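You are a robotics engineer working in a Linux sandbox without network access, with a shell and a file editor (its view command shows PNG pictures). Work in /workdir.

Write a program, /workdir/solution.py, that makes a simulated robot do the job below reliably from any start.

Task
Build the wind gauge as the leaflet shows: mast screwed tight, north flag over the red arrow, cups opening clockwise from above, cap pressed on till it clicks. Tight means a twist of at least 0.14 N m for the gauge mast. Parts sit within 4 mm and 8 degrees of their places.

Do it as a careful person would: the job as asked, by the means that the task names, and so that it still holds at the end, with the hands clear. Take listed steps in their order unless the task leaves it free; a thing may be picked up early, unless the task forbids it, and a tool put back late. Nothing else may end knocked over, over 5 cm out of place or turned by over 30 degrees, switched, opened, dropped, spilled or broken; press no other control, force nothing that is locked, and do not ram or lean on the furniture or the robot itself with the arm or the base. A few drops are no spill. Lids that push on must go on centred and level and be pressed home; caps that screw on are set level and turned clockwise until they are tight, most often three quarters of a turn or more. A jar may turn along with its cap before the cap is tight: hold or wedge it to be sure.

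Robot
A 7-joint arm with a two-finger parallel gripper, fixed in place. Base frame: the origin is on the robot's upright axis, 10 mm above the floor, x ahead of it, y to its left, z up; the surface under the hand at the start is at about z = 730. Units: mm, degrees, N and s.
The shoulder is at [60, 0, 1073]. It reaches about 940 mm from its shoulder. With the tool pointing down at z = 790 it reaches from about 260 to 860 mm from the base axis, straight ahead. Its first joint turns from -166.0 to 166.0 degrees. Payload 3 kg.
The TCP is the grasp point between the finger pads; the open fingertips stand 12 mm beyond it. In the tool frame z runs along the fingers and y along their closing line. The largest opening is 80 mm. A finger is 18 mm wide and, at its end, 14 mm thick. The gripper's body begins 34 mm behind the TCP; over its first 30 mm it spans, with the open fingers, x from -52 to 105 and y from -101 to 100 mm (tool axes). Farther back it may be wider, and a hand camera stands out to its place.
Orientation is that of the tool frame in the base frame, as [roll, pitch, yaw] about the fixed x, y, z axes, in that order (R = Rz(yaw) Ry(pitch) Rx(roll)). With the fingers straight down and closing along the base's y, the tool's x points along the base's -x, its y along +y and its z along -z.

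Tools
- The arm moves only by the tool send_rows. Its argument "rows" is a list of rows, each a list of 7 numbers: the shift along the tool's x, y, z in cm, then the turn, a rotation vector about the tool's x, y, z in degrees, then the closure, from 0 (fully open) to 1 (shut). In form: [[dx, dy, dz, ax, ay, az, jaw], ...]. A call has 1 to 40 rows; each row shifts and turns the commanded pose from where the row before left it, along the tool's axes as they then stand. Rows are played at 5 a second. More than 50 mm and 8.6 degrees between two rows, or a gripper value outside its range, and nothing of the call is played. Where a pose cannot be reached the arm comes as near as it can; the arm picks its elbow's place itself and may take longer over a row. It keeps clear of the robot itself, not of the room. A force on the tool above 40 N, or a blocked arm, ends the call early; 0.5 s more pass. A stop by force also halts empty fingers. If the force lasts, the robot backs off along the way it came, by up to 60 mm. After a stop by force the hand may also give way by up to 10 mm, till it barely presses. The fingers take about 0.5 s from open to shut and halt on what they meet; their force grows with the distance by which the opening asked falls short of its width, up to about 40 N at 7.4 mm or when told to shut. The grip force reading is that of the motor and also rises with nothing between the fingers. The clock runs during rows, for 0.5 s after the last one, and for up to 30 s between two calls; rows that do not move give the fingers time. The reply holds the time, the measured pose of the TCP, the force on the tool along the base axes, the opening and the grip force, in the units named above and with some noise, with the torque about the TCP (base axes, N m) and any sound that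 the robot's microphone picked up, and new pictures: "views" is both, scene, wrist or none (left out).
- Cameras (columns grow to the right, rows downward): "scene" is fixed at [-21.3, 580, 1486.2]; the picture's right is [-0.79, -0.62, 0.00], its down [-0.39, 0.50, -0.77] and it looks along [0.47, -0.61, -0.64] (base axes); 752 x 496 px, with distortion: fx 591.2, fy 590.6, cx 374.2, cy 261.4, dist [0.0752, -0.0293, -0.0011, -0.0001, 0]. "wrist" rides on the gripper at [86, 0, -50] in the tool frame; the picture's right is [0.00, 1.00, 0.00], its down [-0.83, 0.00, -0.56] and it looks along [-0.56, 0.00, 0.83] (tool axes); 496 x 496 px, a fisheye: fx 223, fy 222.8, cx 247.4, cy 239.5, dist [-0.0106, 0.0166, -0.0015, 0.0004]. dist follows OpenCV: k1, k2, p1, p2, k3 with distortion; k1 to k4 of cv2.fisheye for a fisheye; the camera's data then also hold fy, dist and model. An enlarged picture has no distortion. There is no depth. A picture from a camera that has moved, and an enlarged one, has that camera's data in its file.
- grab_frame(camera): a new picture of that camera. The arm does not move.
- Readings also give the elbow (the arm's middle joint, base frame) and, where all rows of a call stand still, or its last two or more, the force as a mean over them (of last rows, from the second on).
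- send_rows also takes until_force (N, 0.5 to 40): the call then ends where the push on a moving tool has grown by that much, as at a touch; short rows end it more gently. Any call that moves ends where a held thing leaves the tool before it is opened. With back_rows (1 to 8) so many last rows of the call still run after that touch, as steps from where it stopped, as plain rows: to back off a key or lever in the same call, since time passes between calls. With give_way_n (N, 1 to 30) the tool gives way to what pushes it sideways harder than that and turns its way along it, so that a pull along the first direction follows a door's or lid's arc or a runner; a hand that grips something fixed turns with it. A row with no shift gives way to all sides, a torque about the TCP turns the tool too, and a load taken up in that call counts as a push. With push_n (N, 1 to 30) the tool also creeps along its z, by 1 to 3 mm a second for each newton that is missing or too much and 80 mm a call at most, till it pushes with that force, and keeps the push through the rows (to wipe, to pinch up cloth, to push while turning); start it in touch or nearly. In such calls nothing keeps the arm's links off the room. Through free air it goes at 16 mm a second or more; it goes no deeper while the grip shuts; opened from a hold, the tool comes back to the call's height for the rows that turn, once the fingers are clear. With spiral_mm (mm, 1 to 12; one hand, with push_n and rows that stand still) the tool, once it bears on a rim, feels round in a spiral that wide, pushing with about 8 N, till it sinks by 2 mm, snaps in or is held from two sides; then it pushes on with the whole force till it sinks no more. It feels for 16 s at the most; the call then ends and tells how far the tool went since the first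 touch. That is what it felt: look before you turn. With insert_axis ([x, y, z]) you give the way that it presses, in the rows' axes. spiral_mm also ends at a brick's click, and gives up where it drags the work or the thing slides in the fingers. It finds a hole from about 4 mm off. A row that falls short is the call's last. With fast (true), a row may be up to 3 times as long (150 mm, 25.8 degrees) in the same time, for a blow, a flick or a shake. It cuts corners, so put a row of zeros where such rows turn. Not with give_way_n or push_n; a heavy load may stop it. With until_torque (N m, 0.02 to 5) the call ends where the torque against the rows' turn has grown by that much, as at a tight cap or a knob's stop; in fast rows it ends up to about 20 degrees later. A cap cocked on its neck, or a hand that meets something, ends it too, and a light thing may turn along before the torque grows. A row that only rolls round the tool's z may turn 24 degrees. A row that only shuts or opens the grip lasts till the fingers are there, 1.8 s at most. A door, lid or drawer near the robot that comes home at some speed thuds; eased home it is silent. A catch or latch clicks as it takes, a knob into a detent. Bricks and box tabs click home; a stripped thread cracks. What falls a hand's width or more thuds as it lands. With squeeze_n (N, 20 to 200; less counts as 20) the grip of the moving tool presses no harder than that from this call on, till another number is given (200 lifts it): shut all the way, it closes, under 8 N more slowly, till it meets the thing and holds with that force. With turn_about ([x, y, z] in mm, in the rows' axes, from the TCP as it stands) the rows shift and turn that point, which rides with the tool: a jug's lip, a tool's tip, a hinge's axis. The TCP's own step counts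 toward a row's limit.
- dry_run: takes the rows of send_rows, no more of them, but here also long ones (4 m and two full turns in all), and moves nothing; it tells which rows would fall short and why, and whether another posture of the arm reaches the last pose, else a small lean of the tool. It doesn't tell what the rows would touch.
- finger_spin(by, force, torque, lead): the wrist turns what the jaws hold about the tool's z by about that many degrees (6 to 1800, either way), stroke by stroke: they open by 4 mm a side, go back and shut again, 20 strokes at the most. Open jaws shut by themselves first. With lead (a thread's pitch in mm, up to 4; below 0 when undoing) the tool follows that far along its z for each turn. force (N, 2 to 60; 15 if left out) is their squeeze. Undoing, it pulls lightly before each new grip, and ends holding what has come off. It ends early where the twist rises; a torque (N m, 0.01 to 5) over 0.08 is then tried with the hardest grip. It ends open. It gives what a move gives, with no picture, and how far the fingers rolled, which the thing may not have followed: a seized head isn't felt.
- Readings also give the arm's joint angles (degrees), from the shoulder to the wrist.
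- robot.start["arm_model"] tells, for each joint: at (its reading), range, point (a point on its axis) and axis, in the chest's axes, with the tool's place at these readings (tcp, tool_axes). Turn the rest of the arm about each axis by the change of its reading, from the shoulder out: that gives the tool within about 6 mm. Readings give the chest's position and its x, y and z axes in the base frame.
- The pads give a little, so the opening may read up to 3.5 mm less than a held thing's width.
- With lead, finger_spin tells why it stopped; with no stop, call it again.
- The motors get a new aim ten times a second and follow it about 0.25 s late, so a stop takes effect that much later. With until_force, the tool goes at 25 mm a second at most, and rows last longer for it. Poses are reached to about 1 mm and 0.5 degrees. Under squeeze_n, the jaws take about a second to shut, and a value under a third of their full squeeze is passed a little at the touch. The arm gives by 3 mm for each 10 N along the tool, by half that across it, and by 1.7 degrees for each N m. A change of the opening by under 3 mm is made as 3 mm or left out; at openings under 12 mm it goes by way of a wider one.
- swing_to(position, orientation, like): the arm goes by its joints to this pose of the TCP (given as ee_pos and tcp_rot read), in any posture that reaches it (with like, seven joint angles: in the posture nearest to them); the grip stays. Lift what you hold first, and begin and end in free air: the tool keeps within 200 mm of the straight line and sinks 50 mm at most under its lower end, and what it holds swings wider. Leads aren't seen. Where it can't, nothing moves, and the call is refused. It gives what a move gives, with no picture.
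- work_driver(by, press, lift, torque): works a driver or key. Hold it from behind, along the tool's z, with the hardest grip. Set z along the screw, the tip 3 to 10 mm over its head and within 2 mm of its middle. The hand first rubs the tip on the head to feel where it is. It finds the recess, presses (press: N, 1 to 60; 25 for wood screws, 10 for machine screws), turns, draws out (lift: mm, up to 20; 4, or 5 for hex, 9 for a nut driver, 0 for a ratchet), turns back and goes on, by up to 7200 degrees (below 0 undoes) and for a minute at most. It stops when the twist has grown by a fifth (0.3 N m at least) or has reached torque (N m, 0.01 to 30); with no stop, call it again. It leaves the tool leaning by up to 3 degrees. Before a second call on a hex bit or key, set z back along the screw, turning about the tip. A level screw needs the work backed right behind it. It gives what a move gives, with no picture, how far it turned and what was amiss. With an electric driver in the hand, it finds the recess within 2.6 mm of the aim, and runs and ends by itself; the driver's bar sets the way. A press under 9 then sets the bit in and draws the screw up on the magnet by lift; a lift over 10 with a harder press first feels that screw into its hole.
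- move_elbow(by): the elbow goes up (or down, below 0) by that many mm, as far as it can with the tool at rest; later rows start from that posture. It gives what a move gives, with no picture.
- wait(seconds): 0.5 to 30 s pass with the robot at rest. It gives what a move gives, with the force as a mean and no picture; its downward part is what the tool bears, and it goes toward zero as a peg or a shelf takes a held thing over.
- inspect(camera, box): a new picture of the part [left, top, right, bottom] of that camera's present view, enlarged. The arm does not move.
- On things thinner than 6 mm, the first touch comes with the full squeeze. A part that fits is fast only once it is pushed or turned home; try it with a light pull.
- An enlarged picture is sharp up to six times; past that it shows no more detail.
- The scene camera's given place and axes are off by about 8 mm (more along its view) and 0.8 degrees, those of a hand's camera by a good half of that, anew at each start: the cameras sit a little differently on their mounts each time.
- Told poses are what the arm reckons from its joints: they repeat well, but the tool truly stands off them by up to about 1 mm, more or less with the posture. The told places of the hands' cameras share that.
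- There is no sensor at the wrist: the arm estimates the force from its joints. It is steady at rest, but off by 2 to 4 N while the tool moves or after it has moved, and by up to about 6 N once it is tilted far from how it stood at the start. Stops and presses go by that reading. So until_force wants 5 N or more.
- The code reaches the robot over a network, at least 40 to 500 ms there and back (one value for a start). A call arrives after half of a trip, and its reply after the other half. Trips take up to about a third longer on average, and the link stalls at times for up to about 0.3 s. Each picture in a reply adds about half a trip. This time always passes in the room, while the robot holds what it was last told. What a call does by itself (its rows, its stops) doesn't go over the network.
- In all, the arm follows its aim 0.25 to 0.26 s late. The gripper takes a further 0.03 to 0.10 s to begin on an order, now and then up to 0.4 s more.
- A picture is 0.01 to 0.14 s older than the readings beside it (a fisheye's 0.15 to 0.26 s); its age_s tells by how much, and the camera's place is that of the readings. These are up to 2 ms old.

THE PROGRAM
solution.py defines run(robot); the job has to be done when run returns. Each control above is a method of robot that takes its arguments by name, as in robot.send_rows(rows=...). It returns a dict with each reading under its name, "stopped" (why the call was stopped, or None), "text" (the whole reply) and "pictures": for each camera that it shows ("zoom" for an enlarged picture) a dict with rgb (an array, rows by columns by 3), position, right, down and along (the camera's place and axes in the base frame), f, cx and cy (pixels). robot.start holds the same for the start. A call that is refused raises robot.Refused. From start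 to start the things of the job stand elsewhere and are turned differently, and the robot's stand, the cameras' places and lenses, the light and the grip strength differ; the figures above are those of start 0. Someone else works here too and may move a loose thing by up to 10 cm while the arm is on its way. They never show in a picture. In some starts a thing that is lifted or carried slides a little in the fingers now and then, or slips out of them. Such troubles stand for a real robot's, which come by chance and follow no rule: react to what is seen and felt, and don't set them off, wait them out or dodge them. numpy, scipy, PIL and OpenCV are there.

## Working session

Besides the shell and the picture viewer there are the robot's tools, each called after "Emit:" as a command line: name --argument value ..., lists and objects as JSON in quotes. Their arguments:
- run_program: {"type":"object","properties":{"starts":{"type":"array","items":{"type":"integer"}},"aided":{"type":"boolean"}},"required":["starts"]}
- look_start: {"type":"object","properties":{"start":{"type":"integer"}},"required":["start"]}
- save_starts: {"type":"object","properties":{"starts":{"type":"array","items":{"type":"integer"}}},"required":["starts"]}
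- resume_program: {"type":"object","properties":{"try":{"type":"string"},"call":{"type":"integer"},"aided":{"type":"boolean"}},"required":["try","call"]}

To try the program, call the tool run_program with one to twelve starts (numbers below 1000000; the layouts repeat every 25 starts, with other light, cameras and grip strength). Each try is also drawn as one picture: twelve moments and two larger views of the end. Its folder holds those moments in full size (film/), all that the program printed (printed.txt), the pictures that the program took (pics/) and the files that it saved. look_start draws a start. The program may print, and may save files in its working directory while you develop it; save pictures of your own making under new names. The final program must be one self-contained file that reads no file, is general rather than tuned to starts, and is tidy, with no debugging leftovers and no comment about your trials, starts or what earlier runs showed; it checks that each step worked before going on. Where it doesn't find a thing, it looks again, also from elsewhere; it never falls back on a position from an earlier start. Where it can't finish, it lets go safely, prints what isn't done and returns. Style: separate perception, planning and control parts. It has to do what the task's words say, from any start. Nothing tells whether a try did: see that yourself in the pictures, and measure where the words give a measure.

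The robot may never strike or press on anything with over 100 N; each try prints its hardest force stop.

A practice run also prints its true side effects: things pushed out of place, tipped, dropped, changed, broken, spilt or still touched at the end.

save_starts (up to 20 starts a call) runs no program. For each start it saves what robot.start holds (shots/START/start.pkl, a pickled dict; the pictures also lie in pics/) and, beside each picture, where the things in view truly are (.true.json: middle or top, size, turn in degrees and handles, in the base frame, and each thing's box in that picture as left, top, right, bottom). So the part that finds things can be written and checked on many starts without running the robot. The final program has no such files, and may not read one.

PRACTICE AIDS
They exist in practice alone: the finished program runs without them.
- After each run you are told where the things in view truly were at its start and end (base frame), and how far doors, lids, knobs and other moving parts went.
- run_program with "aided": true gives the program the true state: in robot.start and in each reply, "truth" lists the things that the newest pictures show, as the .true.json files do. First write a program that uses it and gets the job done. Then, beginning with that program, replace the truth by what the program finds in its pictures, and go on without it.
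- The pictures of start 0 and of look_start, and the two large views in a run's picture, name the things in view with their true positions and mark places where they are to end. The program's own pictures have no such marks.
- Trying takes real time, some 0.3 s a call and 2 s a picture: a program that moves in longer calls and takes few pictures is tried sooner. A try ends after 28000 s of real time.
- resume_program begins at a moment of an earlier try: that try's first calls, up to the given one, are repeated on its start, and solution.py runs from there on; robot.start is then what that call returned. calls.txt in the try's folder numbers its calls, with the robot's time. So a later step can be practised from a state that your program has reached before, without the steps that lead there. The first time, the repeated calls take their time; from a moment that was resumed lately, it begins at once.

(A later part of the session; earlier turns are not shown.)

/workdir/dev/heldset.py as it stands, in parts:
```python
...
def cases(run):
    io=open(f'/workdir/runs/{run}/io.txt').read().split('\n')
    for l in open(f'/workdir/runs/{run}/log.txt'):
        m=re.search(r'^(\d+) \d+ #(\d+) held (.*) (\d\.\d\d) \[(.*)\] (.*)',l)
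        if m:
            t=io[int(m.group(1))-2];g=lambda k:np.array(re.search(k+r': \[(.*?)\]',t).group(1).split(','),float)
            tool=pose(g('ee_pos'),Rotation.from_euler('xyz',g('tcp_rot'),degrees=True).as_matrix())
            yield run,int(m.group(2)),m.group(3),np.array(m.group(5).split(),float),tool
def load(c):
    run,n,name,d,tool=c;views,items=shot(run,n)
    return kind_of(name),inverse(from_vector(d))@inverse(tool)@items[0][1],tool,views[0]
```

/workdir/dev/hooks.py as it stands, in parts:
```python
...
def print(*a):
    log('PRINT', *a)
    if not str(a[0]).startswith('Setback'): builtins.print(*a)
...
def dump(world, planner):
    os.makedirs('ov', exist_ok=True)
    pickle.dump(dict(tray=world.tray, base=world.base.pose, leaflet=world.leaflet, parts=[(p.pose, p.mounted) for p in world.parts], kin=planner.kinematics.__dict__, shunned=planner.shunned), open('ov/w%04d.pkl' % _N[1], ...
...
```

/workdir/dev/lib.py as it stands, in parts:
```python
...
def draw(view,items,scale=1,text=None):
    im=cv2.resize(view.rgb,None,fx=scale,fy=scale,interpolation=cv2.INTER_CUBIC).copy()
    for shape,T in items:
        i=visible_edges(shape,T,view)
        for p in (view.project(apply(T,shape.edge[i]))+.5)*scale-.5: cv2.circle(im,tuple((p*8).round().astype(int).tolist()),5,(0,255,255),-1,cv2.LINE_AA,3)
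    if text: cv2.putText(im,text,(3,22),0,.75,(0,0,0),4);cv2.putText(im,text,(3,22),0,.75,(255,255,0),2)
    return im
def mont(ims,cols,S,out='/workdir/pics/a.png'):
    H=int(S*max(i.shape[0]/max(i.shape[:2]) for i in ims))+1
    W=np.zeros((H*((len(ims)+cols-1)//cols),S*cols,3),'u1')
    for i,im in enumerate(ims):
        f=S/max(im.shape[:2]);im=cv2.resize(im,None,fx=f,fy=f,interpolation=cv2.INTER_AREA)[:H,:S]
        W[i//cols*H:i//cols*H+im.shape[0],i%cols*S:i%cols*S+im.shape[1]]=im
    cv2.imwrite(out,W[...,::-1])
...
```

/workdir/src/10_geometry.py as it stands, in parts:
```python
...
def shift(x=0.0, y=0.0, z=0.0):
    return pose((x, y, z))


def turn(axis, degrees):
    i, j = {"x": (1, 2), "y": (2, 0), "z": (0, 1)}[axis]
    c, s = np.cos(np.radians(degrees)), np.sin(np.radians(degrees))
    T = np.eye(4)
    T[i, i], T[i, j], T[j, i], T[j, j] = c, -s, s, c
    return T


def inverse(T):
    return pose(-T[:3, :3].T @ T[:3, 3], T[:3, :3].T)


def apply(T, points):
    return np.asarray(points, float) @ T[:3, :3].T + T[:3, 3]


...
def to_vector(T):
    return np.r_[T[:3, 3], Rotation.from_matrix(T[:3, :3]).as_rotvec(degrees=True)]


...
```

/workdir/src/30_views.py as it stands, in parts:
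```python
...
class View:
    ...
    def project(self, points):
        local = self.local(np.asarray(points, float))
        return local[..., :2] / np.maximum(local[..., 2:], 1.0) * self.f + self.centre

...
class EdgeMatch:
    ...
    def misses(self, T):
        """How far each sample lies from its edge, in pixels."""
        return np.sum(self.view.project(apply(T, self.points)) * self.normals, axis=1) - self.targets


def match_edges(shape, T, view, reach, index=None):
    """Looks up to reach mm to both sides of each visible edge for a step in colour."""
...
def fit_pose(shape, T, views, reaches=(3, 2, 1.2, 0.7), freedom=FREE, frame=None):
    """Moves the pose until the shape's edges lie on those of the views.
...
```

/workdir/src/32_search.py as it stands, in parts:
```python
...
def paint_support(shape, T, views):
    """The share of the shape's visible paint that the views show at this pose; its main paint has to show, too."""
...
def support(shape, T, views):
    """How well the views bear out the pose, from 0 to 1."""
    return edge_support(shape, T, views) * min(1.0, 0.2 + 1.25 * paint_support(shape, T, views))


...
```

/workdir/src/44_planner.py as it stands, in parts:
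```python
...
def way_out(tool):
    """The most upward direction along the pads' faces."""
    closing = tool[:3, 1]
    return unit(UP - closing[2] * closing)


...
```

```bash
cd /workdir && cat src/30_views.py && cat dev/heldset.py dev/slips.py dev/lib.py
```

```text
# =============================================================================
# Perception: views and the fitting of shapes to their edges
# =============================================================================

def camera_pose(picture):
    return pose(picture["position"], np.c_[picture["right"], picture["down"], picture["along"]])


def lens_pixels(lens, points):
    """Where points in the camera's frame fall in its whole, distorted picture."""
    x, y, z = np.atleast_2d(points).T
    k = np.r_[lens.get("dist", ()), np.zeros(5)]
    if lens.get("model") == "fisheye":
        r = np.maximum(np.hypot(x, y), 1e-9)
        a = np.arctan2(r, z)
        scale = a * (1 + k[0] * a ** 2 + k[1] * a ** 4 + k[2] * a ** 6 + k[3] * a ** 8) / r
    else:
        z = np.maximum(z, 1.0)
        r2 = np.minimum((x * x + y * y) / z ** 2, 1.0)
        scale = (1 + k[0] * r2 + k[1] * r2 ** 2 + k[4] * r2 ** 3) / z
    return np.c_[x * scale * lens["f"] + lens["cx"], y * scale * lens.get("fy", lens["f"]) + lens["cy"]]


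class View:
    """An enlarged picture, which has no distortion, and the pose of its camera."""

    def __init__(self, picture, camera):
        self.rgb = picture["rgb"]
        self.f = picture["f"]
        self.centre = np.array([picture["cx"], picture["cy"]])
        self.size = np.array(self.rgb.shape[1::-1])
        self.told = camera_pose(picture)
        self.camera = camera
        self.blockers = []
        self.tone = cv2.GaussianBlur(np.sqrt(self.rgb.astype(np.float32) + 12) * 16, (0, 0), 0.9)
        self._clues, self._erased = None, 0

    def paints(self):
        return paint_maps(self.rgb)

    def clues(self, point):
        """The coarse maps, at the scale that suits the first point asked about."""
        if self._clues is None:
            self._clues = Clues(self, point)
        for shape, T in self.blockers[self._erased:]:
            for solid in shape.solids if shape is not BASE.shape else ():
                self._clues.erase(self.project(apply(T, solid.corners)))
        self._erased = len(self.blockers)
        return self._clues

    def account_for(self, shape, T):
        """Notes a known thing: it hides what is behind it, and no other part is sought in it."""
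        middle = apply(T, shape.middle)
        if self.contains(self.project(middle), -1.3 * shape.radius * self.pixels_per_mm(middle)):
            self.blockers.append((shape, T))

    @property
    def eye(self):
        return self.camera[:3, 3]

    def local(self, points):
        return (points - self.eye) @ self.camera[:3, :3]

    def project(self, points):
        local = self.local(np.asarray(points, float))
        return local[..., :2] / np.maximum(local[..., 2:], 1.0) * self.f + self.centre

    def rays(self, pixels):
        flat = (np.asarray(pixels, float) - self.centre) / self.f
        return unit(np.concatenate([flat, np.ones_like(flat[..., :1])], axis=-1) @ self.camera[:3, :3].T)

    def on_level(self, pixels, z):
        rays = self.rays(pixels)
        return self.eye + rays * (z - self.eye[2]) / np.minimum(rays[..., 2:], -1e-3)

    def contains(self, pixels, border=2):
        return np.all((pixels >= border) & (pixels < self.size - 1 - border), axis=-1)

    def pixels_per_mm(self, point):
        return self.f / max(self.local(point)[2], 1.0)

    def hidden(self, points):
        hidden = np.zeros(len(points), bool)
        for shape, T in self.blockers:
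            back = inverse(T)
            hidden |= shape.hides(apply(back, self.eye), apply(back, points))
        return hidden


def sample(image, pixels):
    """The image's values between its pixels, for an n x m x 2 array of places."""
    return cv2.remap(image, pixels.astype(np.float32), None, cv2.INTER_LINEAR, borderMode=cv2.BORDER_REPLICATE)


def visible_edges(shape, T, view):
    """The indices of the shape's edge samples that the view shows."""
    eye = apply(inverse(T), view.eye)
    sight = eye - shape.edge
    left = np.einsum("nd,nd->n", sight, shape.edge_left) > 0
    right = np.einsum("nd,nd->n", sight, shape.edge_right) > 0
    index = np.flatnonzero((left ^ right) | (left & shape.edge_sharp))
    index = index[view.contains(view.project(apply(T, shape.edge[index])))]
    index = index[~shape.hides(eye, shape.edge[index])]
    return index[~view.hidden(apply(T, shape.edge[index]))]


def visible_skin(shape, T, view):
    """The indices of the shape's skin samples that the view shows."""
    eye = apply(inverse(T), view.eye)
    index = np.flatnonzero(np.einsum("nd,nd->n", unit(eye - shape.skin), shape.skin_normal) > 0.25)
    index = index[view.contains(view.project(apply(T, shape.skin[index])))]
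    index = index[~shape.hides(eye, shape.skin[index])]
    return index[~view.hidden(apply(T, shape.skin[index]))]


def edge_pixels(shape, T, view, index):
    """The pixels of these edge samples and the unit normals of their edges in the picture."""
    points = apply(T, shape.edge[index])
    pixels = view.project(points)
    along = unit(view.project(points + 0.1 * shape.edge_along[index] @ T[:3, :3].T) - pixels)
    return pixels, along[:, ::-1] * (1, -1)


@dataclass
class EdgeMatch:
    """Edge samples of a shape and the picture's edges found next to them."""
    view: View
    index: np.ndarray
    points: np.ndarray
    normals: np.ndarray
    targets: np.ndarray
    weights: np.ndarray
    scale: float

    def misses(self, T):
        """How far each sample lies from its edge, in pixels."""
        return np.sum(self.view.project(apply(T, self.points)) * self.normals, axis=1) - self.targets


def match_edges(shape, T, view, reach, index=None):
    """Looks up to reach mm to both sides of each visible edge for a step in colour."""
    index = visible_edges(shape, T, view) if index is None else index
    scale = view.pixels_per_mm(apply(T, shape.middle))
    if len(index) == 0:
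        return EdgeMatch(view, index, np.zeros((0, 3)), np.zeros((0, 2)), np.zeros(0), np.zeros(0), scale)
    pixels, normals = edge_pixels(shape, T, view, index)
    span = int(np.clip(np.ceil(reach * scale), 2, 40))
    steps = np.arange(-span - 2, span + 3)
    line = pixels[:, None] + steps[:, None] * normals[:, None]
    side = 1.5 * (normals[:, ::-1] * (1, -1))[:, None]
    before, middle, after = (sample(view.tone, line + k * side) for k in (-1, 0, 1))
    profile = (before + middle + after) / 3
    across = np.linalg.norm(profile[:, 2:] - profile[:, :-2], axis=2) / 2
    lengthwise = np.linalg.norm(after - before, axis=2)[:, 2:-2] / 3
    low, peak, high = across[:, :-2], across[:, 1:-1], across[:, 2:]
    strength = np.where((peak >= low) & (peak > high), np.maximum(peak - lengthwise - 1.0, 0), 0)
    merit = strength / (strength + 5.0) * np.exp(-0.7 * (steps[2:-2] / span) ** 2)
    row, best = np.arange(len(index)), merit.argmax(axis=1)
    low, peak, high, strength = (a[row, best] for a in (low, peak, high, strength))
    offsets = steps[2:-2][best] + np.clip(0.5 * (high - low) / np.maximum(2 * peak - low - high, 1e-6), -1, 1)
    targets = np.sum(pixels * normals, axis=1) + offsets
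    return EdgeMatch(view, index, shape.edge[index], normals, targets, strength / (strength + 2.0), scale)


FREE = (30, 30, 30, 40, 40, 40)
LEVEL = (30, 30, 30, 0.01, 0.01, 40)
ARM_ERROR = (0.6, 0.6, 0.6, 0.01, 0.01, 0.01)
VIEW_TRUST = 100.0


def edge_support(shape, T, views):
    """The share of the shape's visible edges that the views show at this pose, give or take the arm's own error."""
    shares = []
    for view in views:
        P = fit_pose(shape, T, [view], (1.2,), ARM_ERROR) if len(views) > 1 else T
        match = match_edges(shape, P, view, 0.7)
        if len(match.index) >= 12:
            width = max(1.0, 0.35 * match.scale)
            shares.append(np.mean(np.minimum(1.5 * match.weights, 1) * np.exp(-0.5 * (match.misses(P) / width) ** 2)))
    return float(np.mean(shares)) if shares else 0.0


def fit_pose(shape, T, views, reaches=(3, 2, 1.2, 0.7), freedom=FREE, frame=None):
    """Moves the pose until the shape's edges lie on those of the views.

    freedom tells how far the pose may be off along and about the axes of frame,
    which by default are the base's axes through the shape's middle. The errors
    of a view's edges go together, so each view counts the same however many it has.
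    """
    frame = pose(apply(T, shape.middle)) if frame is None else frame
    start = inverse(frame) @ T
    prior = np.diag(1 / np.square(freedom, dtype=float))
    change = np.zeros(6)
    for reach in reaches:
        matches = [m for m in (match_edges(shape, T, view, reach) for view in views) if len(m.index)]
        for narrowing in (0.7, 0.45, 0.3):
            normal, gradient = prior.copy(), prior @ change
            for match in matches:
                misses = match.misses(T)
                slopes = _slopes(match, T, frame, change[:3])
                width = max(0.7, narrowing * reach * match.scale)
                trust = VIEW_TRUST / (len(misses) + 30) / match.scale ** 2
                weights = trust * match.weights / (1 + (misses / width) ** 2) ** 2
                normal += slopes.T @ (slopes * weights[:, None])
                gradient += slopes.T @ (weights * misses)
            change -= np.linalg.solve(normal + np.eye(6) * 2e-3, gradient)
            T = frame @ from_vector(change) @ start
    return T


def _slopes(match, T, frame, pivot):
    """How each miss grows with shifts along and turns about the frame's axes."""
    view, points = match.view, apply(T, match.points)
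    local = view.local(points)
    depth = local[:, 2:]
    slope = np.c_[match.normals, -np.sum(match.normals * local[:, :2] / depth, axis=1)] * view.f / depth
    slope = slope @ view.camera[:3, :3].T @ frame[:3, :3]
    return np.c_[slope, np.radians(np.cross(apply(inverse(frame), points) - pivot, slope))]
exec(open('/workdir/dev/lib.py').read())
import re
from multiprocessing import Pool
def cases(run):
    io=open(f'/workdir/runs/{run}/io.txt').read().split('\n')
    for l in open(f'/workdir/runs/{run}/log.txt'):
        m=re.search(r'^(\d+) \d+ #(\d+) held (.*) (\d\.\d\d) \[(.*)\] (.*)',l)
        if m:
            t=io[int(m.group(1))-2];g=lambda k:np.array(re.search(k+r': \[(.*?)\]',t).group(1).split(','),float)
            tool=pose(g('ee_pos'),Rotation.from_euler('xyz',g('tcp_rot'),degrees=True).as_matrix())
            yield run,int(m.group(2)),m.group(3),np.array(m.group(5).split(),float),tool
def load(c):
    run,n,name,d,tool=c;views,items=shot(run,n)
    return kind_of(name),inverse(from_vector(d))@inverse(tool)@items[0][1],tool,views[0]
import re,sys,glob,numpy as np
for run in sorted(glob.glob('/workdir/runs/%s_start*'%sys.argv[1])):
    L=open(run+'/log.txt').read().split('\n')
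    for i,l in enumerate(L):
        m=re.search(r'#(\d+) held (.*) (\d\.\d\d) \[(.*)\] (.*)',l)
        if m:
            d=np.array(m.group(4).split(),float)
            if np.linalg.norm(d[:3])>2 or np.linalg.norm(d[3:])>3:
                plan=[x for x in L[:i] if 'PLAN' in x][-1]
                nxt=[]
                for x in L[i+1:]:
                    if 'measure' in x or 'examine' in x: break
                    if ' enter ' in x: nxt.append('e'+re.search(r'\[(.*?)\]',x).group(1).split()[2])
                    if ' home ' in x: nxt.append('h'+re.search(r'\[(.*?)\]',x).group(1).split()[2])
                    if 'PRINT' in x: nxt.append('!'+x[-25:-12])
                print(run[-2:],m.group(1),m.group(2).split()[-1],m.group(3),'['+m.group(4)+']',m.group(5),re.search(r'-> (\w+).* (h\d+) c\S+ (\S+)',plan).groups(),' '.join(nxt[:5]))
import os;os.environ["OPENBLAS_NUM_THREADS"]="1"
import sys,glob,pickle,time,json,os
for f in sorted(glob.glob('/workdir/src/*.py')): exec(compile(open(f).read(),f,'exec'))
np.set_printoptions(suppress=True,precision=2,linewidth=160)
def data(s):
    return pickle.load(open(sorted(glob.glob(f'/workdir/runs/*_start{s}/data.pkl'))[-1],'rb'))
SETS=[0,2,3,7,8,11,13,14,17,20,23,24]
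def things(s):
    seen={}
    for c in ['scene','wrist']:
        for t in json.load(open(f'/workdir/shots/{s%25}/pics/000_{c}.true.json'))['things']:
            seen[(t['name'],tuple(t['centre']))]=t
    return [seen[k] for k in sorted(seen)]
def draw(view,items,scale=1,text=None):
    im=cv2.resize(view.rgb,None,fx=scale,fy=scale,interpolation=cv2.INTER_CUBIC).copy()
    for shape,T in items:
        i=visible_edges(shape,T,view)
        for p in (view.project(apply(T,shape.edge[i]))+.5)*scale-.5: cv2.circle(im,tuple((p*8).round().astype(int).tolist()),5,(0,255,255),-1,cv2.LINE_AA,3)
    if text: cv2.putText(im,text,(3,22),0,.75,(0,0,0),4);cv2.putText(im,text,(3,22),0,.75,(255,255,0),2)
    return im
def mont(ims,cols,S,out='/workdir/pics/a.png'):
    H=int(S*max(i.shape[0]/max(i.shape[:2]) for i in ims))+1
    W=np.zeros((H*((len(ims)+cols-1)//cols),S*cols,3),'u1')
    for i,im in enumerate(ims):
        f=S/max(im.shape[:2]);im=cv2.resize(im,None,fx=f,fy=f,interpolation=cv2.INTER_AREA)[:H,:S]
        W[i//cols*H:i//cols*H+im.shape[0],i%cols*S:i%cols*S+im.shape[1]]=im
    cv2.imwrite(out,W[...,::-1])
def calibrated(s):
    d=data(s);f=f'/tmp/cal{s}.pkl'
    if not os.path.exists(f):
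        vs=[View(d[k],camera_pose(d[k])) for k in d if k.startswith('cal')]
        E,B=calibrate(vs,d['B']@from_vector([3,-2,2,0,0,1]));pickle.dump((E,B),open(f,'wb'))
        print(s,to_vector(E),to_vector(inverse(d['B'])@B),np.array([edge_support(BASE.shape,B,[v]) for v in vs]))
    E,B=pickle.load(open(f,'rb'))
    return d,{k:View(z,camera_pose(z)@E) for k,z in d.items() if isinstance(z,dict) and 'rgb' in z},B
cv2.setNumThreads(1)
def kind_of(n): return [k for k in KINDS if k.name==n][0]
def err(kind,T,T0):
    M=shift(*kind.shape.middle) if kind.period==360 else shift(z=kind.shape.middle[2])
    return min((gap(T@S@M,T0@M) for S in kind.twins(2)),key=lambda g:g[1])
def scene_view(c):
    u,v=np.meshgrid(np.arange(752.),np.arange(496.));f=c['f']
    px=lens_pixels(c,np.c_[(u.ravel()-c['cx']),(v.ravel()-c['cy']),u.ravel()*0+f]).reshape(496,752,2)
    return View(dict(c,rgb=sample(c['rgb'],px)),camera_pose(c))
def start(s): return pickle.load(open(f'/workdir/shots/{s%25}/start.pkl','rb'))
def true_base(s):
    m=[t for t in things(s) if t['name']=='gauge mast'][0]
    return shift(*m['centre'][:2],m['foot_top_z'][0])@turn('z',m['yaw'])@shift(-100,150)
def world_of(s):
    truth=pickle.load(open('/workdir/dev/truth.pkl','rb'))
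    d,V,B=calibrated(s);K=Kinematics(d['start']);W=World(B);left=list(truth[s]);W.leaflet=B@shift(0,200,-9)
    for p in W.parts:
        i=[e[0] for e in left].index(p.kind.name);p.pose=left.pop(i)[1]
        if p.kind.period==180 and p.pose[2,1]<-.5: p.pose=p.pose@turn('z',180)
    R=Router(K,W);return W,K,R,Planner(R)
def _shape(i):
    if isinstance(i,tuple): return hand_outline(i[1])
    if isinstance(i,int): return FITTINGS[i][0]
    return [k for k in KINDS+[BASE,LEAFLET,HOLDER] if k.name==i][0].shape
def shot(run,n,blockers=True):
    """views and items of overlay n of a run"""
    d=pickle.load(open(f'/workdir/runs/{run}/ov/{n:03d}.pkl','rb'));views=[]
    for v in d['views']:
        T=v['told'];pic=dict(rgb=cv2.imread(_pics(run)[v["call"]])[...,::-1].copy(),f=v['f'],cx=v['centre'][0],cy=v['centre'][1],position=T[:3,3],right=T[:3,0],down=T[:3,1],along=T[:3,2])
        w=View(pic,v['camera']);w.blockers=[(_shape(i),P) for i,P in v['blockers'][:None if blockers else 1]];views.append(w)
    return views,[(_shape(i),P) for i,P in d['items']]
def world_at(run,n):
    w=pickle.load(open([f for f in sorted(glob.glob(f'/workdir/runs/{run}/ov/w*.pkl')) if int(f[-8:-4])<=max(n,45)][-1],'rb'))
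    K=Kinematics.__new__(Kinematics);K.__dict__.update(w['kin']);W=World(w['tray']);W.base.pose=w['base'];W.leaflet=w['leaflet']
    for p,(T,m) in zip(W.parts,w['parts']): p.pose,p.mounted=T,m
    R=Router(K,W);P=Planner(R);P.shunned=w['shunned'];return W,K,R,P
@functools.lru_cache(None)
def _pics(run):
    calls=[int(l.split()[0]) for l in open(f'/workdir/runs/{run}/io.txt') if l.split()[1]=='inspect']
    files=sorted(glob.glob(f'/workdir/runs/{run}/pics/*_zoom.png'),key=lambda f:int(os.path.basename(f).split('_')[0]))
    return dict(zip(calls[::-1],files[::-1]))
def log(*a): pass
def recal(run):
    f=f'/tmp/recal_{run}.pkl'
    if not os.path.exists(f):
        views,_=shot(run,1)
        for v in views: v.camera=v.told
        pickle.dump(calibrate(views,true_base(int(run.split('start')[1]))),open(f,'wb'))
    return pickle.load(open(f,'rb'))
```

```bash
cd /workdir && grep -n "def support" -B2 -A32 src/32_search.py && python3 dev/slips.py 025 && ls /tmp/held.pkl && cat dev/ev.sh dev/lg.sh
```

```text
149-
150-
151:def support(shape, T, views):
152-    """How well the views bear out the pose, from 0 to 1."""
153-    return edge_support(shape, T, views) * min(1.0, 0.2 + 1.25 * paint_support(shape, T, views))
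154-
155-
156-def resting_turns(kind, unusual):
157-    """Orientations in which the part rests on a level top; unusual ones are those of a fallen or leaning part."""
158-    def all_round(rest, period, spacing):
159-        count = int(np.radians(period) * kind.shape.radius / spacing) + 1
160-        return [turn("z", yaw) @ rest for yaw in np.linspace(0, period, count, endpoint=False)]
161-
162-    turns = []
163-    for rest in kind.falls if unusual else kind.rests:
164-        turns += all_round(rest, kind.period if abs(rest[2, 2]) > 0.99 else 360, 4.5)
165-    if unusual and kind.period:
166-        for rest, lean in itertools.product(kind.rests, (22, 45) if kind.shape.radius < 60 else (9,)):
167-            for way in np.arange(0, kind.period if rest[2, 2] > 0.99 else 360, 45):
168-                turns += all_round(turn("x", lean) @ turn("z", way) @ rest, 360, 6.5)
169-    return turns
170-
171-
172-def set_down(shape, turned, spot):
173-    """The pose with this orientation whose middle is over the spot and whose lowest point is on its level."""
174-    middle = apply(turned, shape.middle)
175-    return shift(spot[0] - middle[0], spot[1] - middle[1], spot[2] - (shape.corners @ turned[2, :3]).min()) @ turned
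176-
177-
178-def showing(views, point, border=2):
179-    """The views that show the point, those that show it best first."""
180-    def merit(view):
181-        return view.pixels_per_mm(point) * (1.2 - np.abs(view.project(point) / view.size * 2 - 1).max())
182-
183-    return sorted((view for view in views if view.contains(view.project(point), border)), key=merit, reverse=True)
25 62 flag 0.91 [0.6 0.1 0.4 0.2 -3.6 -0.1] 31.50 ('compass', 'h0', '+25>-56') e-13 h-0.2
25 74 flag 0.95 [-2.1 -0.2 1.9 0.1 2.4 0] 31.10 ('compass', 'h0', '-20>+80') e-12 h0.1
25 102 boom 0.88 [4.1 0.1 8.8 0.3 18.3 0.3] 11.50 ('gauge', 'h1', '-25>-24') e-7 h-3.8
25 112 boom 0.91 [1.1 -0 3.5 -0.1 4.4 -0.2] 11.50 ('gauge', 'h1', '-25>-24') e-6.8 !m sticks on i
25 125 boom 0.92 [2.1 0.1 9 -0.1 28.3 -0.4] 11.70 ('gauge', 'h0', '-10>-10') e-7.2 h-4.6
26 172 cup 0.70 [-2 -0.2 1.3 -0.2 0.6 0.1] 55.90 ('three', 'h7', '-5>+81') e-11.9 h-3.7
27 56 flag 0.85 [-0.7 0.2 0.8 -0.3 -3.4 0.9] 18.60 ('park', 'h2', '-25>+2') 
27 60 flag 0.69 [-1.3 0.1 1.6 0 0.4 0.3] 31.00 ('compass', 'h0', '-20>+79') e-13.5 h-0.4
27 110 bearing 0.90 [-2.4 0.4 1.5 -0.3 1.3 -1.1] 20.80 ('gauge', 'h4', '+40>+39') e-6.4 h0.4
27 161 sleeve 0.86 [-2 0.2 1.3 0.4 0.4 0.2] 15.20 ('gauge', 'h10', '+0>+0') e-6.9 h1.1
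27 265 cap 0.81 [-1.6 0.3 1.4 -0.2 -0.8 -0] 17.10 ('gauge', 'h4', '+5>+5') e-0.9 e-5.7 h-1.5
28 8 flag 0.58 [0.5 -0.1 4.9 0.4 5.3 -1.4] 19.00 ('park', 'h2', '+25>+24') 
28 99 bearing 0.89 [-2.4 -0.2 1.2 0.1 2.9 0.6] 20.90 ('gauge', 'h8', '+40>+40') e-7.1 h0.8
28 110 boom 0.84 [-0.6 -0 -0.2 -0 -4.6 -0.4] 11.60 ('gauge', 'h1', '-15>-15') e-7.5 h0.2
28 118 pointer 0.80 [-0.7 -0.4 -1.4 -0.1 3 -0.2] 1.50 ('vane', 'h0', '+0>+0') e-13.9 h-3
32 10 flag 0.58 [0.1 0 4.9 0 1.2 -0.2] 9.20 ('park', 'h3', '-5>-4') 
32 67 flag 0.52 [0.3 -0.1 1.4 0.1 7.1 -1.1] 31.30 ('park', 'h0', '-5>-4') 
33 13 cup 0.47 [0.3 0.1 1.5 -0.1 -11.5 -0.3] 56.00 ('holder', 'h6', '+55>-35') e-12.6 h0.4
33 56 flag 0.74 [-1.3 -0 2.1 -0 6.9 -0.2] 31.00 ('compass', 'h0', '-20>+80') e-12.2 h-0.3
33 82 flag 0.85 [-2.3 0 3.6 -0.3 -0.2 0] 31.70 ('compass', 'h0', '+35>+34') e-13.1 h-0.9
33 111 boom 0.82 [-0.8 -0.1 2 0.2 -0.1 0.5] 11.40 ('gauge', 'h1', '-25>-24') e-7.4 h0
33 169 tail 0.85 [0 0.1 8.8 0 -14.2 0.1] 1.00 ('holder', 'h0', '+0>+0') e-12.6 h-2.2
36 57 flag 0.87 [-4.8 -0 0.8 -0.1 0 -0.1] 30.90 ('compass', 'h0', '-20>+79') e-12.9 h-0
36 99 bearing 0.91 [-3.3 -0.7 1.7 0.7 2.1 2.6] 21.10 ('gauge', 'h10', '+40>+39') e-7.3 h-0.2
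38 64 flag 0.39 [-0.6 -0.1 -0.5 0.3 3.4 -0.5] 19.50 ('park', 'h2', '+0>+0') 
38 71 flag 0.90 [-2.2 -0.2 1.4 -0.1 -1 -0.4] 31.20 ('compass', 'h0', '-20>+79') e-13.2 h-0.3
38 77 flag 0.68 [-0.8 -0.8 -1.1 -0.1 -4.9 -0.4] 1.50 ('compass', 'h1', '-5>-4') e-11.2 h1.9
38 78 flag 0.90 [-1.2 -0.3 -1.8 0 6.7 0.2] 1.50 ('compass', 'h1', '-5>-4') e-11.2 h1.9
38 115 flag 0.55 [0.1 -0.3 5 0.1 -17.5 -3.1] 1.50 ('compass', 'h1', '-14>-3') !o its place i
38 137 tail 0.62 [-0 0.4 1.9 -0.2 -30.1 0.1] 0.90 ('holder', 'h0', '+0>+3') e-12.9 h-4
38 138 tail 0.76 [-4.9 0.3 7.6 0.2 -10.2 -0.2] 0.90 ('holder', 'h0', '+0>+3') e-12.9 h-4
38 179 boom 0.88 [0.9 -1.1 -2.4 0.3 -0.5 0.6] 11.40 ('gauge', 'h0', '+20>+19') !o its place i
38 204 pointer 0.49 [-1.1 0 -1.1 -0.1 -5.9 -0] 1.50 ('vane', 'h0', '+5>+2') e-4.7 e-4.8 e-4.8 e-11.7 h0.6
38 224 tail 0.54 [-0 0.2 9 -0.2 -18 0.1] 0.90 ('holder', 'h0', '+0>+39') !o its place i
38 232 cup 0.51 [0.5 -0.4 -2.1 0.3 1.2 0.2] 57.60 ('park', 'h8', '+0>+1') 
38 241 cup 0.57 [-0.5 -0.1 -0.6 0.3 3.4 -1] 55.80 ('holder', 'h5', '-25>+66') e-12.1 h0.8
38 272 cup 0.62 [1.3 -0.6 -1.7 0.6 0.3 0.8] 55.80 ('park', 'h9', '+0>+0') 
39 100 bearing 0.91 [-3.6 0.2 3.6 -0.3 -7.8 -1.3] 19.50 ('gauge', 'h7', '+40>+40') e-4.8 !g sticks on i
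39 106 bearing 0.92 [-2.4 -0.3 1.5 0.3 3.1 1.1] 20.60 ('gauge', 'h9', '+40>+39') e-7.2 h-0.7
45 75 flag 0.71 [3.9 0.1 2.8 0.1 1.7 -0.4] 9.10 ('park', 'h3', '+10>+9') 
45 79 flag 0.90 [-1.7 0.2 1.3 -0.1 -0.7 -0.3] 31.30 ('compass', 'h0', '+50>-49') e-12.1 h0.1
45 109 bearing 0.88 [-3.4 0.5 1.9 -0.3 5.1 -1.1] 20.90 ('gauge', 'h6', '+35>+37') !o its place i
45 113 bearing 0.93 [-4 0.1 1.9 -0.2 3.7 -0.3] 20.80 ('gauge', 'h6', '+35>+36') e-6.9 h0.1
45 186 cup 0.67 [-0.5 0.2 -0.2 -0.3 -3.2 1.3] 57.60 ('three', 'h8', '+10>-82') e-6.7 e-4.3 e-12.4 h-3.3
48 139 rotor 0.92 [0.7 0.1 10.8 0.2 2.5 0.3] 10.80 ('gauge', 'h2', '+0>+0') e-7.5 h1.3
/tmp/held.pkl
#!/bin/bash
# ev.sh RUN [first last] : events, one line
awk -v a=${2:-0} -v b=${3:-99999} '$1>=a && $1<=b' /workdir/runs/$1/log.txt | grep -E "${P:-PRINT|SOUND|PLAN|REFUSED|False}" | cut -d' ' -f1,3- | sed 's/ tcp.*//; s/PRINT Setback: /!! /; s/PLAN //; s/REFUSED.*/REFUSED/; s/compass //; s/vane //g; s/wind //; s/three-armed //; s/gauge //; s/spacer //; s/brass //' | cut -c1-90 | awk '{k=$0; sub(/^[0-9]+ /,"",k); if(k!=p) print; p=k}' | tr '\n' ';'; echo
#!/bin/bash
# lg.sh run [first last]: short log
awk -v a=${2:-0} -v b=${3:-99999} '$1>=a && $1<=b' /workdir/runs/$1/log.txt | sed -E 's/stopped in row [0-9]+: the force on the tool changed.*/STOP/; s/ \/ torque.*chest axes: \[\[[^/]*\]\]//' | cut -d' ' -f1,3- | cut -c1-160
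```

```bash
cd /workdir && cat > dev/heldtest2.py <<'EOF'
exec(open('/workdir/dev/heldset.py').read())
def proof(shape,T,view):
    match=match_edges(shape,T,view,0.7)
    if len(match.index)<3: return 0,0,0
    px=view.project(apply(T,match.points))
    w=1/np.maximum(1-cdist(px,px)/(2.5*match.scale),0).sum(1)
    width=max(1.0,0.35*match.scale)
    m=np.minimum(1.5*match.weights,1)*np.exp(-.5*(match.misses(T)/width)**2)
    return (w*m).sum()/w.sum(),w.sum(),paint_support(shape,T,[view])
def one(c):
    kind,held,tool,view=load(c)
    def fitted(T,reach,freedom):
        T=fit_pose(kind.shape,tool@T,[view],(reach,.6*reach,.7,.5),freedom,tool)
        return (support(kind.shape,T,[view]),*proof(kind.shape,T,view),to_vector(inverse(tool)@T@inverse(held)),inverse(tool)@T)
    out=[fitted(held,1.8,(.7,.7,.7,1.5,1,1.5))]
    down=-tool[:3,:3].T@way_out(tool)
    if out[0][0]<.8:
        out+=[fitted(shift(*down*a)@turn('y',b)@held,3.,(3,.7,3,2,8,5)) for a,b in itertools.product((0,2,5,8,11,14),(0,-4,4,-10,10,-18,18,-30,30))]
    return c,down,out
if __name__=='__main__':
    cs=[c for r in sorted(glob.glob('/workdir/runs/025_start*')) for c in cases(os.path.basename(r))]
    with Pool(2) as p: res=p.map(one,cs,4)
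    pickle.dump(res,open('/tmp/held2.pkl','wb'));print(len(res))
EOF
time python3 dev/heldtest2.py
```

```text
617
real	3m27.481s
user	6m43.970s
sys	0m5.504s
```

```bash
cd /workdir && cat > dev/heldtest3.py <<'EOF'
import pickle,numpy as np,sys
np.set_printoptions(suppress=True,precision=1,linewidth=160)
res=pickle.load(open('/tmp/held2.pkl','rb'))
def pick(out,down):
    L0=max(o[2] for o in out)
    def merit(o):
        d=o[4];slide=d[:3]@down;side=np.linalg.norm(d[:3]-slide*down)
        sup=o[1]*min(1,.2+1.25*o[3])
        return (sup-.3)*(o[2]/L0)**.5-0.003*abs(slide)-0.01*side-0.006*abs(d[4])-0.02*max(-slide,0)
    m=[merit(o) for o in out];m[0]+=0.03
    return int(np.argmax(m)),m
if __name__=='__main__':
  for c,down,out in res:
    k,m=pick(out,down);d=out[k][4];old=c[3]
    if np.linalg.norm((d-old)[:3])>1.5 or np.linalg.norm((d-old)[3:])>3:
        print(c[0][-2:],c[1],c[2].split()[-1],'old',old,'new',d,'sup %.2f/%.2f L%.0f'%out[k][:3],'unm %.2f/%.2f L%.0f'%out[0][:3])
EOF
python3 dev/heldtest3.py
```

```text
25 93 bearing old [ 0.1 -0.1  0.2  0.   0.   0. ] new [-3.5 -0.   2.1  0.   4.   0.1] sup 0.89/0.89 L40 unm 0.76/0.69 L39
25 94 bearing old [-0.3 -0.  -0.4  0.  -0.  -0. ] new [-2.6  0.   0.4 -0.   5.1 -0.1] sup 0.91/0.90 L40 unm 0.80/0.75 L39
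25 102 boom old [ 4.1  0.1  8.8  0.3 18.3  0.3] new [-0.1  0.2 -0.   0.1 -0.2  0.2] sup 0.71/0.80 L45 unm 0.71/0.80 L45
25 112 boom old [ 1.1 -0.   3.5 -0.1  4.4 -0.2] new [ 0.8 -0.2  0.8  0.1  0.1  0. ] sup 0.56/0.75 L41 unm 0.17/0.33 L41
25 125 boom old [ 2.1  0.1  9.  -0.1 28.3 -0.4] new [-0.1 -0.  -0.2  0.  -0.1  0.1] sup 0.59/0.62 L89 unm 0.59/0.62 L89
26 95 bearing old [-0.1 -0.3 -0.1  0.  -0.   0. ] new [-2.  -0.2  0.7  0.2  2.8  0.7] sup 0.85/0.91 L37 unm 0.76/0.75 L35
26 111 pointer old [ 0.  -0.2 -0.   0.   0.  -0.1] new [-1.3 -0.2 -1.6  0.2 -0.7 -0.1] sup 0.82/0.82 L46 unm 0.72/0.70 L48
26 112 pointer old [ 0.  -0.2 -0.   0.   0.  -0. ] new [-1.1 -0.2 -1.6  0.3 -0.6  0.1] sup 0.82/0.82 L46 unm 0.73/0.72 L48
26 114 pointer old [ 0.  -0.3 -0.   0.   0.  -0.1] new [-1.  -0.3 -1.8  0.3 -0.8 -0.1] sup 0.86/0.86 L46 unm 0.76/0.76 L48
27 155 sleeve old [ 0.1  0.1  0.3 -0.  -0.  -0. ] new [-1.8  0.1  1.4  0.   0.7 -0.1] sup 0.85/0.82 L64 unm 0.74/0.69 L64
32 10 flag old [ 0.1  0.   4.9  0.   1.2 -0.2] new [ 0.3  0.   2.   0.  -7.3 -0.2] sup 0.53/0.55 L27 unm 0.33/0.35 L24
33 13 cup old [  0.3   0.1   1.5  -0.1 -11.5  -0.3] new [-0.1  0.1 -0.3 -0.1 -4.4 -0.4] sup 0.47/0.54 L121 unm 0.37/0.46 L123
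33 103 bearing old [ 0.3 -0.2  0.4  0.   0.   0. ] new [-1.8 -0.2  1.4  0.1  3.   0.7] sup 0.90/0.91 L38 unm 0.79/0.74 L37
33 169 tail old [  0.    0.1   8.8   0.  -14.2   0.1] new [  1.1   0.2   5.7  -0.  -11.4   0. ] sup 0.83/0.84 L52 unm 0.53/0.53 L57
38 46 flag old [-0.3 -0.8 -1.2 -0.2  0.5 -0.4] new [-1.1 -0.8  0.6 -0.1 -0.8 -0.4] sup 0.66/0.79 L57 unm 0.57/0.72 L57
38 77 flag old [-0.8 -0.8 -1.1 -0.1 -4.9 -0.4] new [-1.2 -0.8 -1.5 -0.1 -1.4 -0.4] sup 0.67/0.75 L56 unm 0.51/0.66 L57
38 84 flag old [ 0.1 -0.8  0.3  0.1 -0.  -0.1] new [-0.6 -0.4  1.2  0.   4.2 -1.7] sup 0.64/0.68 L48 unm 0.57/0.59 L50
38 115 flag old [  0.1  -0.3   5.    0.1 -17.5  -3.1] new [-0.5 -0.2 -0.5  0.5  2.3 -2.7] sup 0.54/0.55 L57 unm 0.20/0.31 L57
38 137 tail old [ -0.    0.4   1.9  -0.2 -30.1   0.1] new [ 0.   0.1 -0.  -0.2  0.   0.3] sup 0.43/0.41 L57 unm 0.43/0.41 L57
38 138 tail old [ -4.9   0.3   7.6   0.2 -10.2  -0.2] new [-6.2  0.3  9.   0.2 -9.5 -0.2] sup 0.78/0.63 L40 unm 0.59/0.48 L46
38 204 pointer old [-1.1  0.  -1.1 -0.1 -5.9 -0. ] new [-0.   0.  -0.  -0.1  0.   0. ] sup 0.40/0.45 L49 unm 0.40/0.45 L49
38 224 tail old [ -0.    0.2   9.   -0.2 -18.    0.1] new [ 0.3  0.3  2.5  0.  -1.9 -0.1] sup 0.51/0.51 L40 unm 0.37/0.46 L42
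39 100 bearing old [-3.6  0.2  3.6 -0.3 -7.8 -1.3] new [-3.5  0.2  2.  -0.1  4.5 -0.5] sup 0.85/0.87 L37 unm 0.72/0.66 L33
48 20 mast old [-0.  -0.1  0.   0.1  0.  -0. ] new [-1.  -0.   1.8  0.1  0.1 -0.2] sup 0.80/0.81 L96 unm 0.77/0.77 L91
48 92 bearing old [ 0.1  0.3  0.2 -0.   0.  -0. ] new [-3.3  0.3  2.3 -0.2  2.  -0.8] sup 0.90/0.92 L39 unm 0.79/0.72 L38
```

```bash
cd /workdir && cat > /tmp/a.py <<'EOF'
exec(open('/workdir/dev/heldset.py').read())
ims=[]
for run,n in (('025_start25',93),('025_start48',92),('025_start27',155)):
    c=[c for c in cases(run) if c[1]==n][0];kind,held,tool,view=load(c)
    im=draw(view,[(kind.shape,tool@held)],3);p=(view.project(apply(tool@held,(0,0,kind.shape.high[2]-5)))*3).astype(int)
    ims.append(im[max(p[1]-300,0):p[1]+300,max(p[0]-300,0):p[0]+300])
mont(ims,3,600)
EOF
python3 /tmp/a.py; for r in 33 39 45; do grep -E "bearing" runs/025_start$r/log.txt | grep -vE "stock" | cut -c1-130; done
```

```text
655 1927 #95 examine brass bearing 0.77
655 1928 PLAN brass bearing -> gauge mast h7 c3.3 +35>+36 tcp[-0.5 1.9 15.6]
667 1943 #97 hover brass bearing 0.01 [0.2 0.1 0 -0 0 -0]
667 1943 PRINT Setback: the brass bearing is no longer where it lay.
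674 1951 #98 examine brass bearing 0.00
683 1962 #100 examine brass bearing 0.74
683 1965 PLAN brass bearing -> gauge mast h6 c3.5 +40>+40 tcp[-0 -1.9 15.5]
694 1980 #102 hover brass bearing 0.76 [-0.4 0.8 -0 -0 -0 0]
700 1995 #103 held brass bearing 0.79 [0.3 -0.2 0.4 0 0 0] 19.80
706 2011 #104 held brass bearing 0.81 [0.1 -0.1 0.2 0 0 0] 19.70
729 2069 #107 measure brass bearing 0.79 [-0.3 0.4 0.7 -0 -0.1 0]
729 2069 MOUNTED brass bearing True [0.5 0.7 0.1]
648 1990 #92 examine brass bearing 0.61
648 1992 PLAN brass bearing -> gauge mast h0 c3.4 +35>+35 tcp[1.7 0 15.6]
659 2008 #94 hover brass bearing 0.01 [-1 -0.2 -0 0 0 0]
659 2008 PRINT Setback: the brass bearing is no longer where it lay.
666 2016 #95 examine brass bearing 0.01
675 2025 #97 examine brass bearing 0.70
675 2027 PLAN brass bearing -> gauge mast h7 c3.5 +40>+40 tcp[0.5 -2 16.7]
686 2039 #99 hover brass bearing 0.68 [-0.6 -0.2 0 0 0 0]
692 2052 #100 held brass bearing 0.91 [-3.6 0.2 3.6 -0.3 -7.8 -1.3] 19.50
698 2067 #101 held brass bearing 0.82 [0.2 -0.4 0.3 0 0 0] 19.50
704 2089 PRINT Setback: the brass bearing sticks on its way down.
719 2111 #103 examine brass bearing 0.67
719 2113 PLAN brass bearing -> gauge mast h9 c2.9 +40>+39 tcp[1.4 -1.4 15.5]
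730 2124 #105 hover brass bearing 0.69 [0.3 0 -0 -0 0 0]
736 2136 #106 held brass bearing 0.92 [-2.4 -0.3 1.5 0.3 3.1 1.1] 20.60
742 2146 #107 held brass bearing 0.91 [-0.1 -0.1 -0.1 0 -0 0] 20.60
765 2192 #110 measure brass bearing 0.78 [0.7 0.1 0.7 -0.1 -0 0]
765 2192 MOUNTED brass bearing True [0.7 0.7 0.1]
717 2123 #101 examine brass bearing 0.68
717 2125 PLAN brass bearing -> gauge mast h3 c3.3 +35>+34 tcp[1.2 1.2 15.1]
728 2140 #103 hover brass bearing 0.01 [0.1 0 0 0 0 -0]
728 2140 PRINT Setback: the brass bearing is no longer where it lay.
735 2147 #104 examine brass bearing 0.00
744 2156 #106 examine brass bearing 0.73
744 2158 PLAN brass bearing -> gauge mast h6 c3.1 +35>+37 tcp[-0 2.1 15.8]
756 2170 #108 hover brass bearing 0.64 [-0.5 -0.6 0 -0 -0 -0]
762 2185 #109 held brass bearing 0.88 [-3.4 0.5 1.9 -0.3 5.1 -1.1] 20.90
762 2185 PRINT Setback: the brass bearing can't be brought to its place in this grip.
776 2204 #110 examine brass bearing 0.67
776 2207 PLAN brass bearing -> gauge mast h6 c3.0 +35>+36 tcp[0 2.1 15.4]
788 2218 #112 hover brass bearing 0.63 [-0.7 -0.4 0 -0 -0 -0]
794 2234 #113 held brass bearing 0.93 [-4 0.1 1.9 -0.2 3.7 -0.3] 20.80
800 2245 #114 held brass bearing 0.60 [-0.2 0 -0.2 -0 -0 -0] 20.80
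823 2296 #117 measure brass bearing 0.78 [-0.2 0 0.9 -0.1 -0.1 0]
823 2296 MOUNTED brass bearing True [0.2 0.9 0.1]
```

View /workdir/pics/a.png

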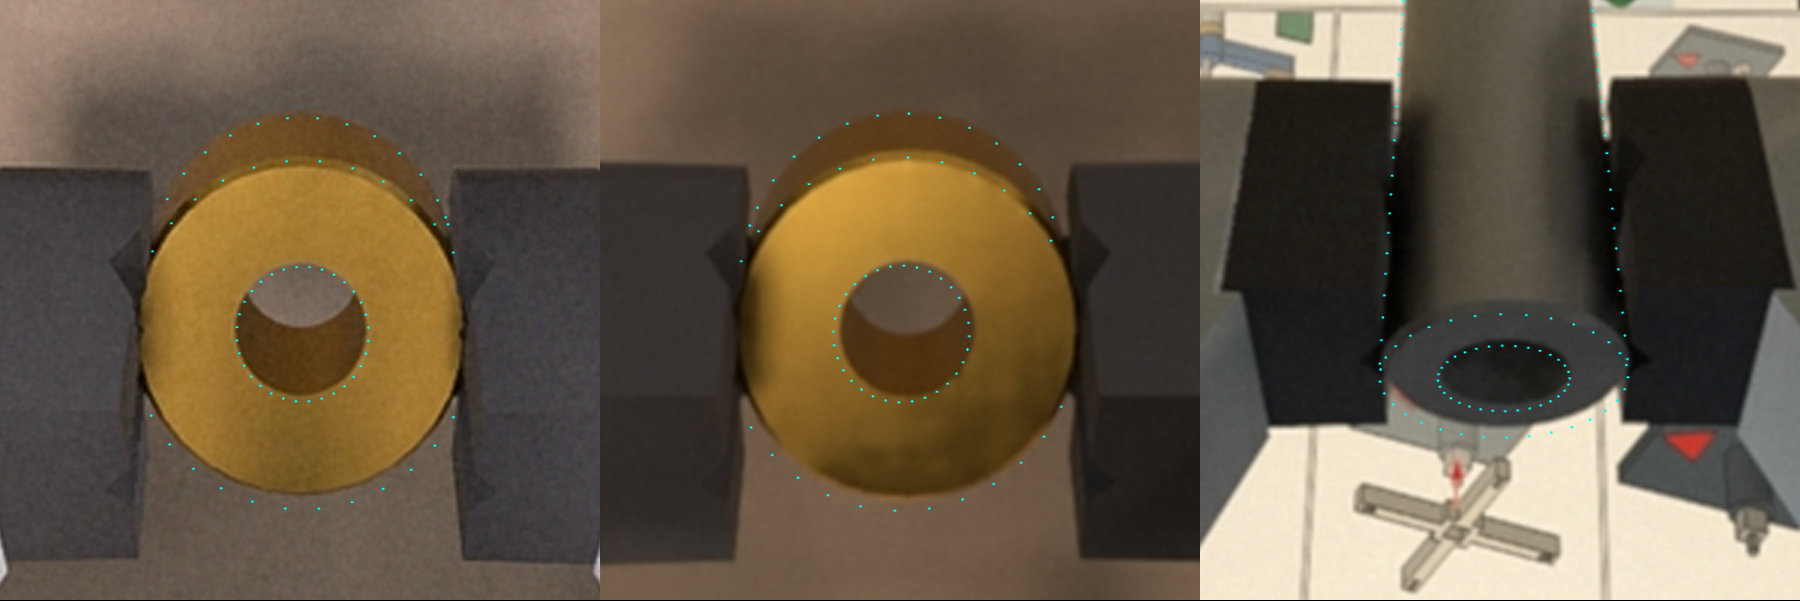

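```bash
cd /workdir && sed -n 95,244p src/10_geometry.py
```

```text
        self.paint = paint
        self.hull = ConvexHull(self.corners)
        self.planes = np.unique(self.hull.equations.round(5) + 0.0, axis=0)

    def moved(self, T):
        return Solid(apply(T, self.corners), self.paint)

    def distance(self, points):
        """A lower bound of the distance to each point; below 0 inside."""
        return (self.planes[:, :3] @ points.T + self.planes[:, 3:]).max(axis=0)

    def edges(self):
        """Each edge's two ends and the normals of the two faces that meet in it."""
        hull = self.hull
        for a, neighbours in enumerate(hull.neighbors):
            for k, b in enumerate(neighbours):
                if a < b and hull.equations[a, :3] @ hull.equations[b, :3] < 0.9999:
                    ends = self.corners[np.delete(hull.simplices[a], k)]
                    yield ends[0], ends[1], hull.equations[a, :3], hull.equations[b, :3]


class Mark:
    """A flat convex patch on a face: a hole's mouth or a print."""

    def __init__(self, corners, normal, paint=None, outlined=True, depth=0.2):
        self.corners = np.asarray(corners, float)
        self.normal = np.asarray(normal, float)
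        self.paint = paint
        self.outlined = outlined
        self.depth = depth

    def moved(self, T):
        return Mark(apply(T, self.corners), T[:3, :3] @ self.normal, self.paint, self.outlined, self.depth)

    def covers(self, points):
        rim = self.depth * self.normal
        return Solid(np.r_[self.corners + rim, self.corners - rim]).distance(points) < 0

    def edges(self):
        if self.outlined:
            for a, b in zip(self.corners, np.roll(self.corners, 1, axis=0)):
                yield a, b, self.normal, self.normal


def rectangle(length, width, z, x=0.0):
    return [(x + i * length / 2, j * width / 2, z) for i, j in ((1, 1), (-1, 1), (-1, -1), (1, -1))]


def circle(radius, z, sides=32):
    angles = np.arange(sides) * 2 * np.pi / sides
    return [(radius * np.cos(a), radius * np.sin(a), z) for a in angles]


def box(xs, ys, zs, paint=None):
    return Solid(list(itertools.product(xs, ys, zs)), paint)


def lathe(profile, paint=None, sides=32):
    """A round solid about z from (radius, z) pairs."""
    return Solid([p for radius, z in profile for p in circle(radius, z, sides)], paint)


def sheet(outline, thickness, paint=None):
    """A plate in the x-z plane."""
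    return Solid([(x, y, z) for x, z in outline for y in (-thickness / 2, thickness / 2)], paint)


class Shape:
    """A union of solids, with sample points along its edges and over its skin."""

    def __init__(self, solids, marks=(), spacing=None):
        self.solids, self.marks = list(solids), list(marks)
        self.corners = np.concatenate([s.corners for s in self.solids])
        self.low, self.high = self.corners.min(axis=0), self.corners.max(axis=0)
        self.middle = (self.low + self.high) / 2
        self.radius = np.linalg.norm(self.corners - self.middle, axis=1).max()
        self._planes = np.concatenate([s.planes for s in self.solids])
        ends = np.cumsum([len(s.planes) for s in self.solids])
        self._faces = [slice(end - len(s.planes), end) for s, end in zip(self.solids, ends)]
        if spacing:
            self._sample_edges(spacing)
            self._sample_skin(spacing)

    def distance(self, points):
        """A lower bound of the distance to each point; below 0 inside."""
        heights = self._planes[:, :3] @ points.T + self._planes[:, 3:]
        return np.min([heights[faces].max(axis=0) for faces in self._faces], axis=0)

    def cloud(self):
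        """Points a few mm apart all over the shape."""
        points = np.r_[self.corners, self.edge, self.skin]
        return points[np.unique(np.floor(points / 3.5), axis=0, return_index=True)[1]]

    def hides(self, eye, points):
        """Which points this shape hides from the eye."""
        hidden = np.zeros(len(points), bool)
        rays = (points - eye).T
        for solid in self.solids:
            rate = solid.planes[:, :3] @ rays + 1e-12
            where = -(solid.planes[:, :3] @ eye + solid.planes[:, 3] + 0.05)[:, None] / rate
            enters = np.where(rate < 0, where, 0).max(axis=0)
            leaves = np.where(rate > 0, where, 1).min(axis=0)
            hidden |= enters < np.minimum(leaves, 1)
        return hidden

    def _sample_edges(self, spacing):
        """On steel, which mirrors its surroundings, no edge counts as sharp: only its outline shows."""
        samples, matt = [], []
        for piece in self.solids + self.marks:
            rows = []
            for a, b, left, right in piece.edges():
                count = max(1, round(np.linalg.norm(b - a) / spacing))
                along = unit(b - a)
                rows += [(a + (b - a) * (k + 0.5) / count, along, left, right) for k in range(count)]
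            if rows:
                rows = np.array(rows)
                samples.append(rows[self._shows(piece, rows)] if piece in self.solids else rows)
                matt += [piece.paint != "steel"] * len(samples[-1])
        self.edge, self.edge_along, self.edge_left, self.edge_right = (
            np.ascontiguousarray(a) for a in np.concatenate(samples).transpose(1, 0, 2))
        facing = np.sum(self.edge_left * self.edge_right, axis=1)
        self.edge_sharp = ((facing < 0.8) | (facing > 0.99999)) & matt

    def _shows(self, solid, rows):
        """Which edge samples are neither buried nor flush with a piece of the same colour."""
        point, _, left, right = rows.transpose(1, 0, 2)
        shows = np.ones(len(rows), bool)
        for other in self.solids:
            if other is not solid:
                a, b, c = (other.distance(point + 0.1 * unit(d)) < 0
                           for d in (left - right, right - left, left + right))
                shows &= ~(a & b & c) & ~((a ^ b) & ~c & (other.paint == solid.paint))
        return shows

    def _sample_skin(self, spacing):
        rng = np.random.default_rng(0)
        points, normals, paints = [], [], []
        for solid in self.solids:
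            facets = solid.corners[solid.hull.simplices]
            areas = np.linalg.norm(np.cross(facets[:, 1] - facets[:, 0], facets[:, 2] - facets[:, 0]), axis=1) / 2
            chosen = np.searchsorted(np.cumsum(areas), np.arange(0, areas.sum() - 1e-6, spacing ** 2))
            points.append(np.einsum("nk,nkd->nd", rng.dirichlet((1, 1, 1), len(chosen)), facets[chosen]))
            normals.append(solid.hull.equations[chosen, :3])
            paints += [solid.paint] * len(chosen)
        points, normals, paints = np.concatenate(points), np.concatenate(normals), np.array(paints, object)
        for mark in self.marks:
            paints[mark.covers(points)] = mark.paint
        outside = self.distance(points + 0.1 * normals) > 0
        self.skin, self.skin_normal, self.skin_paint = points[outside], normals[outside], paints[outside]
```

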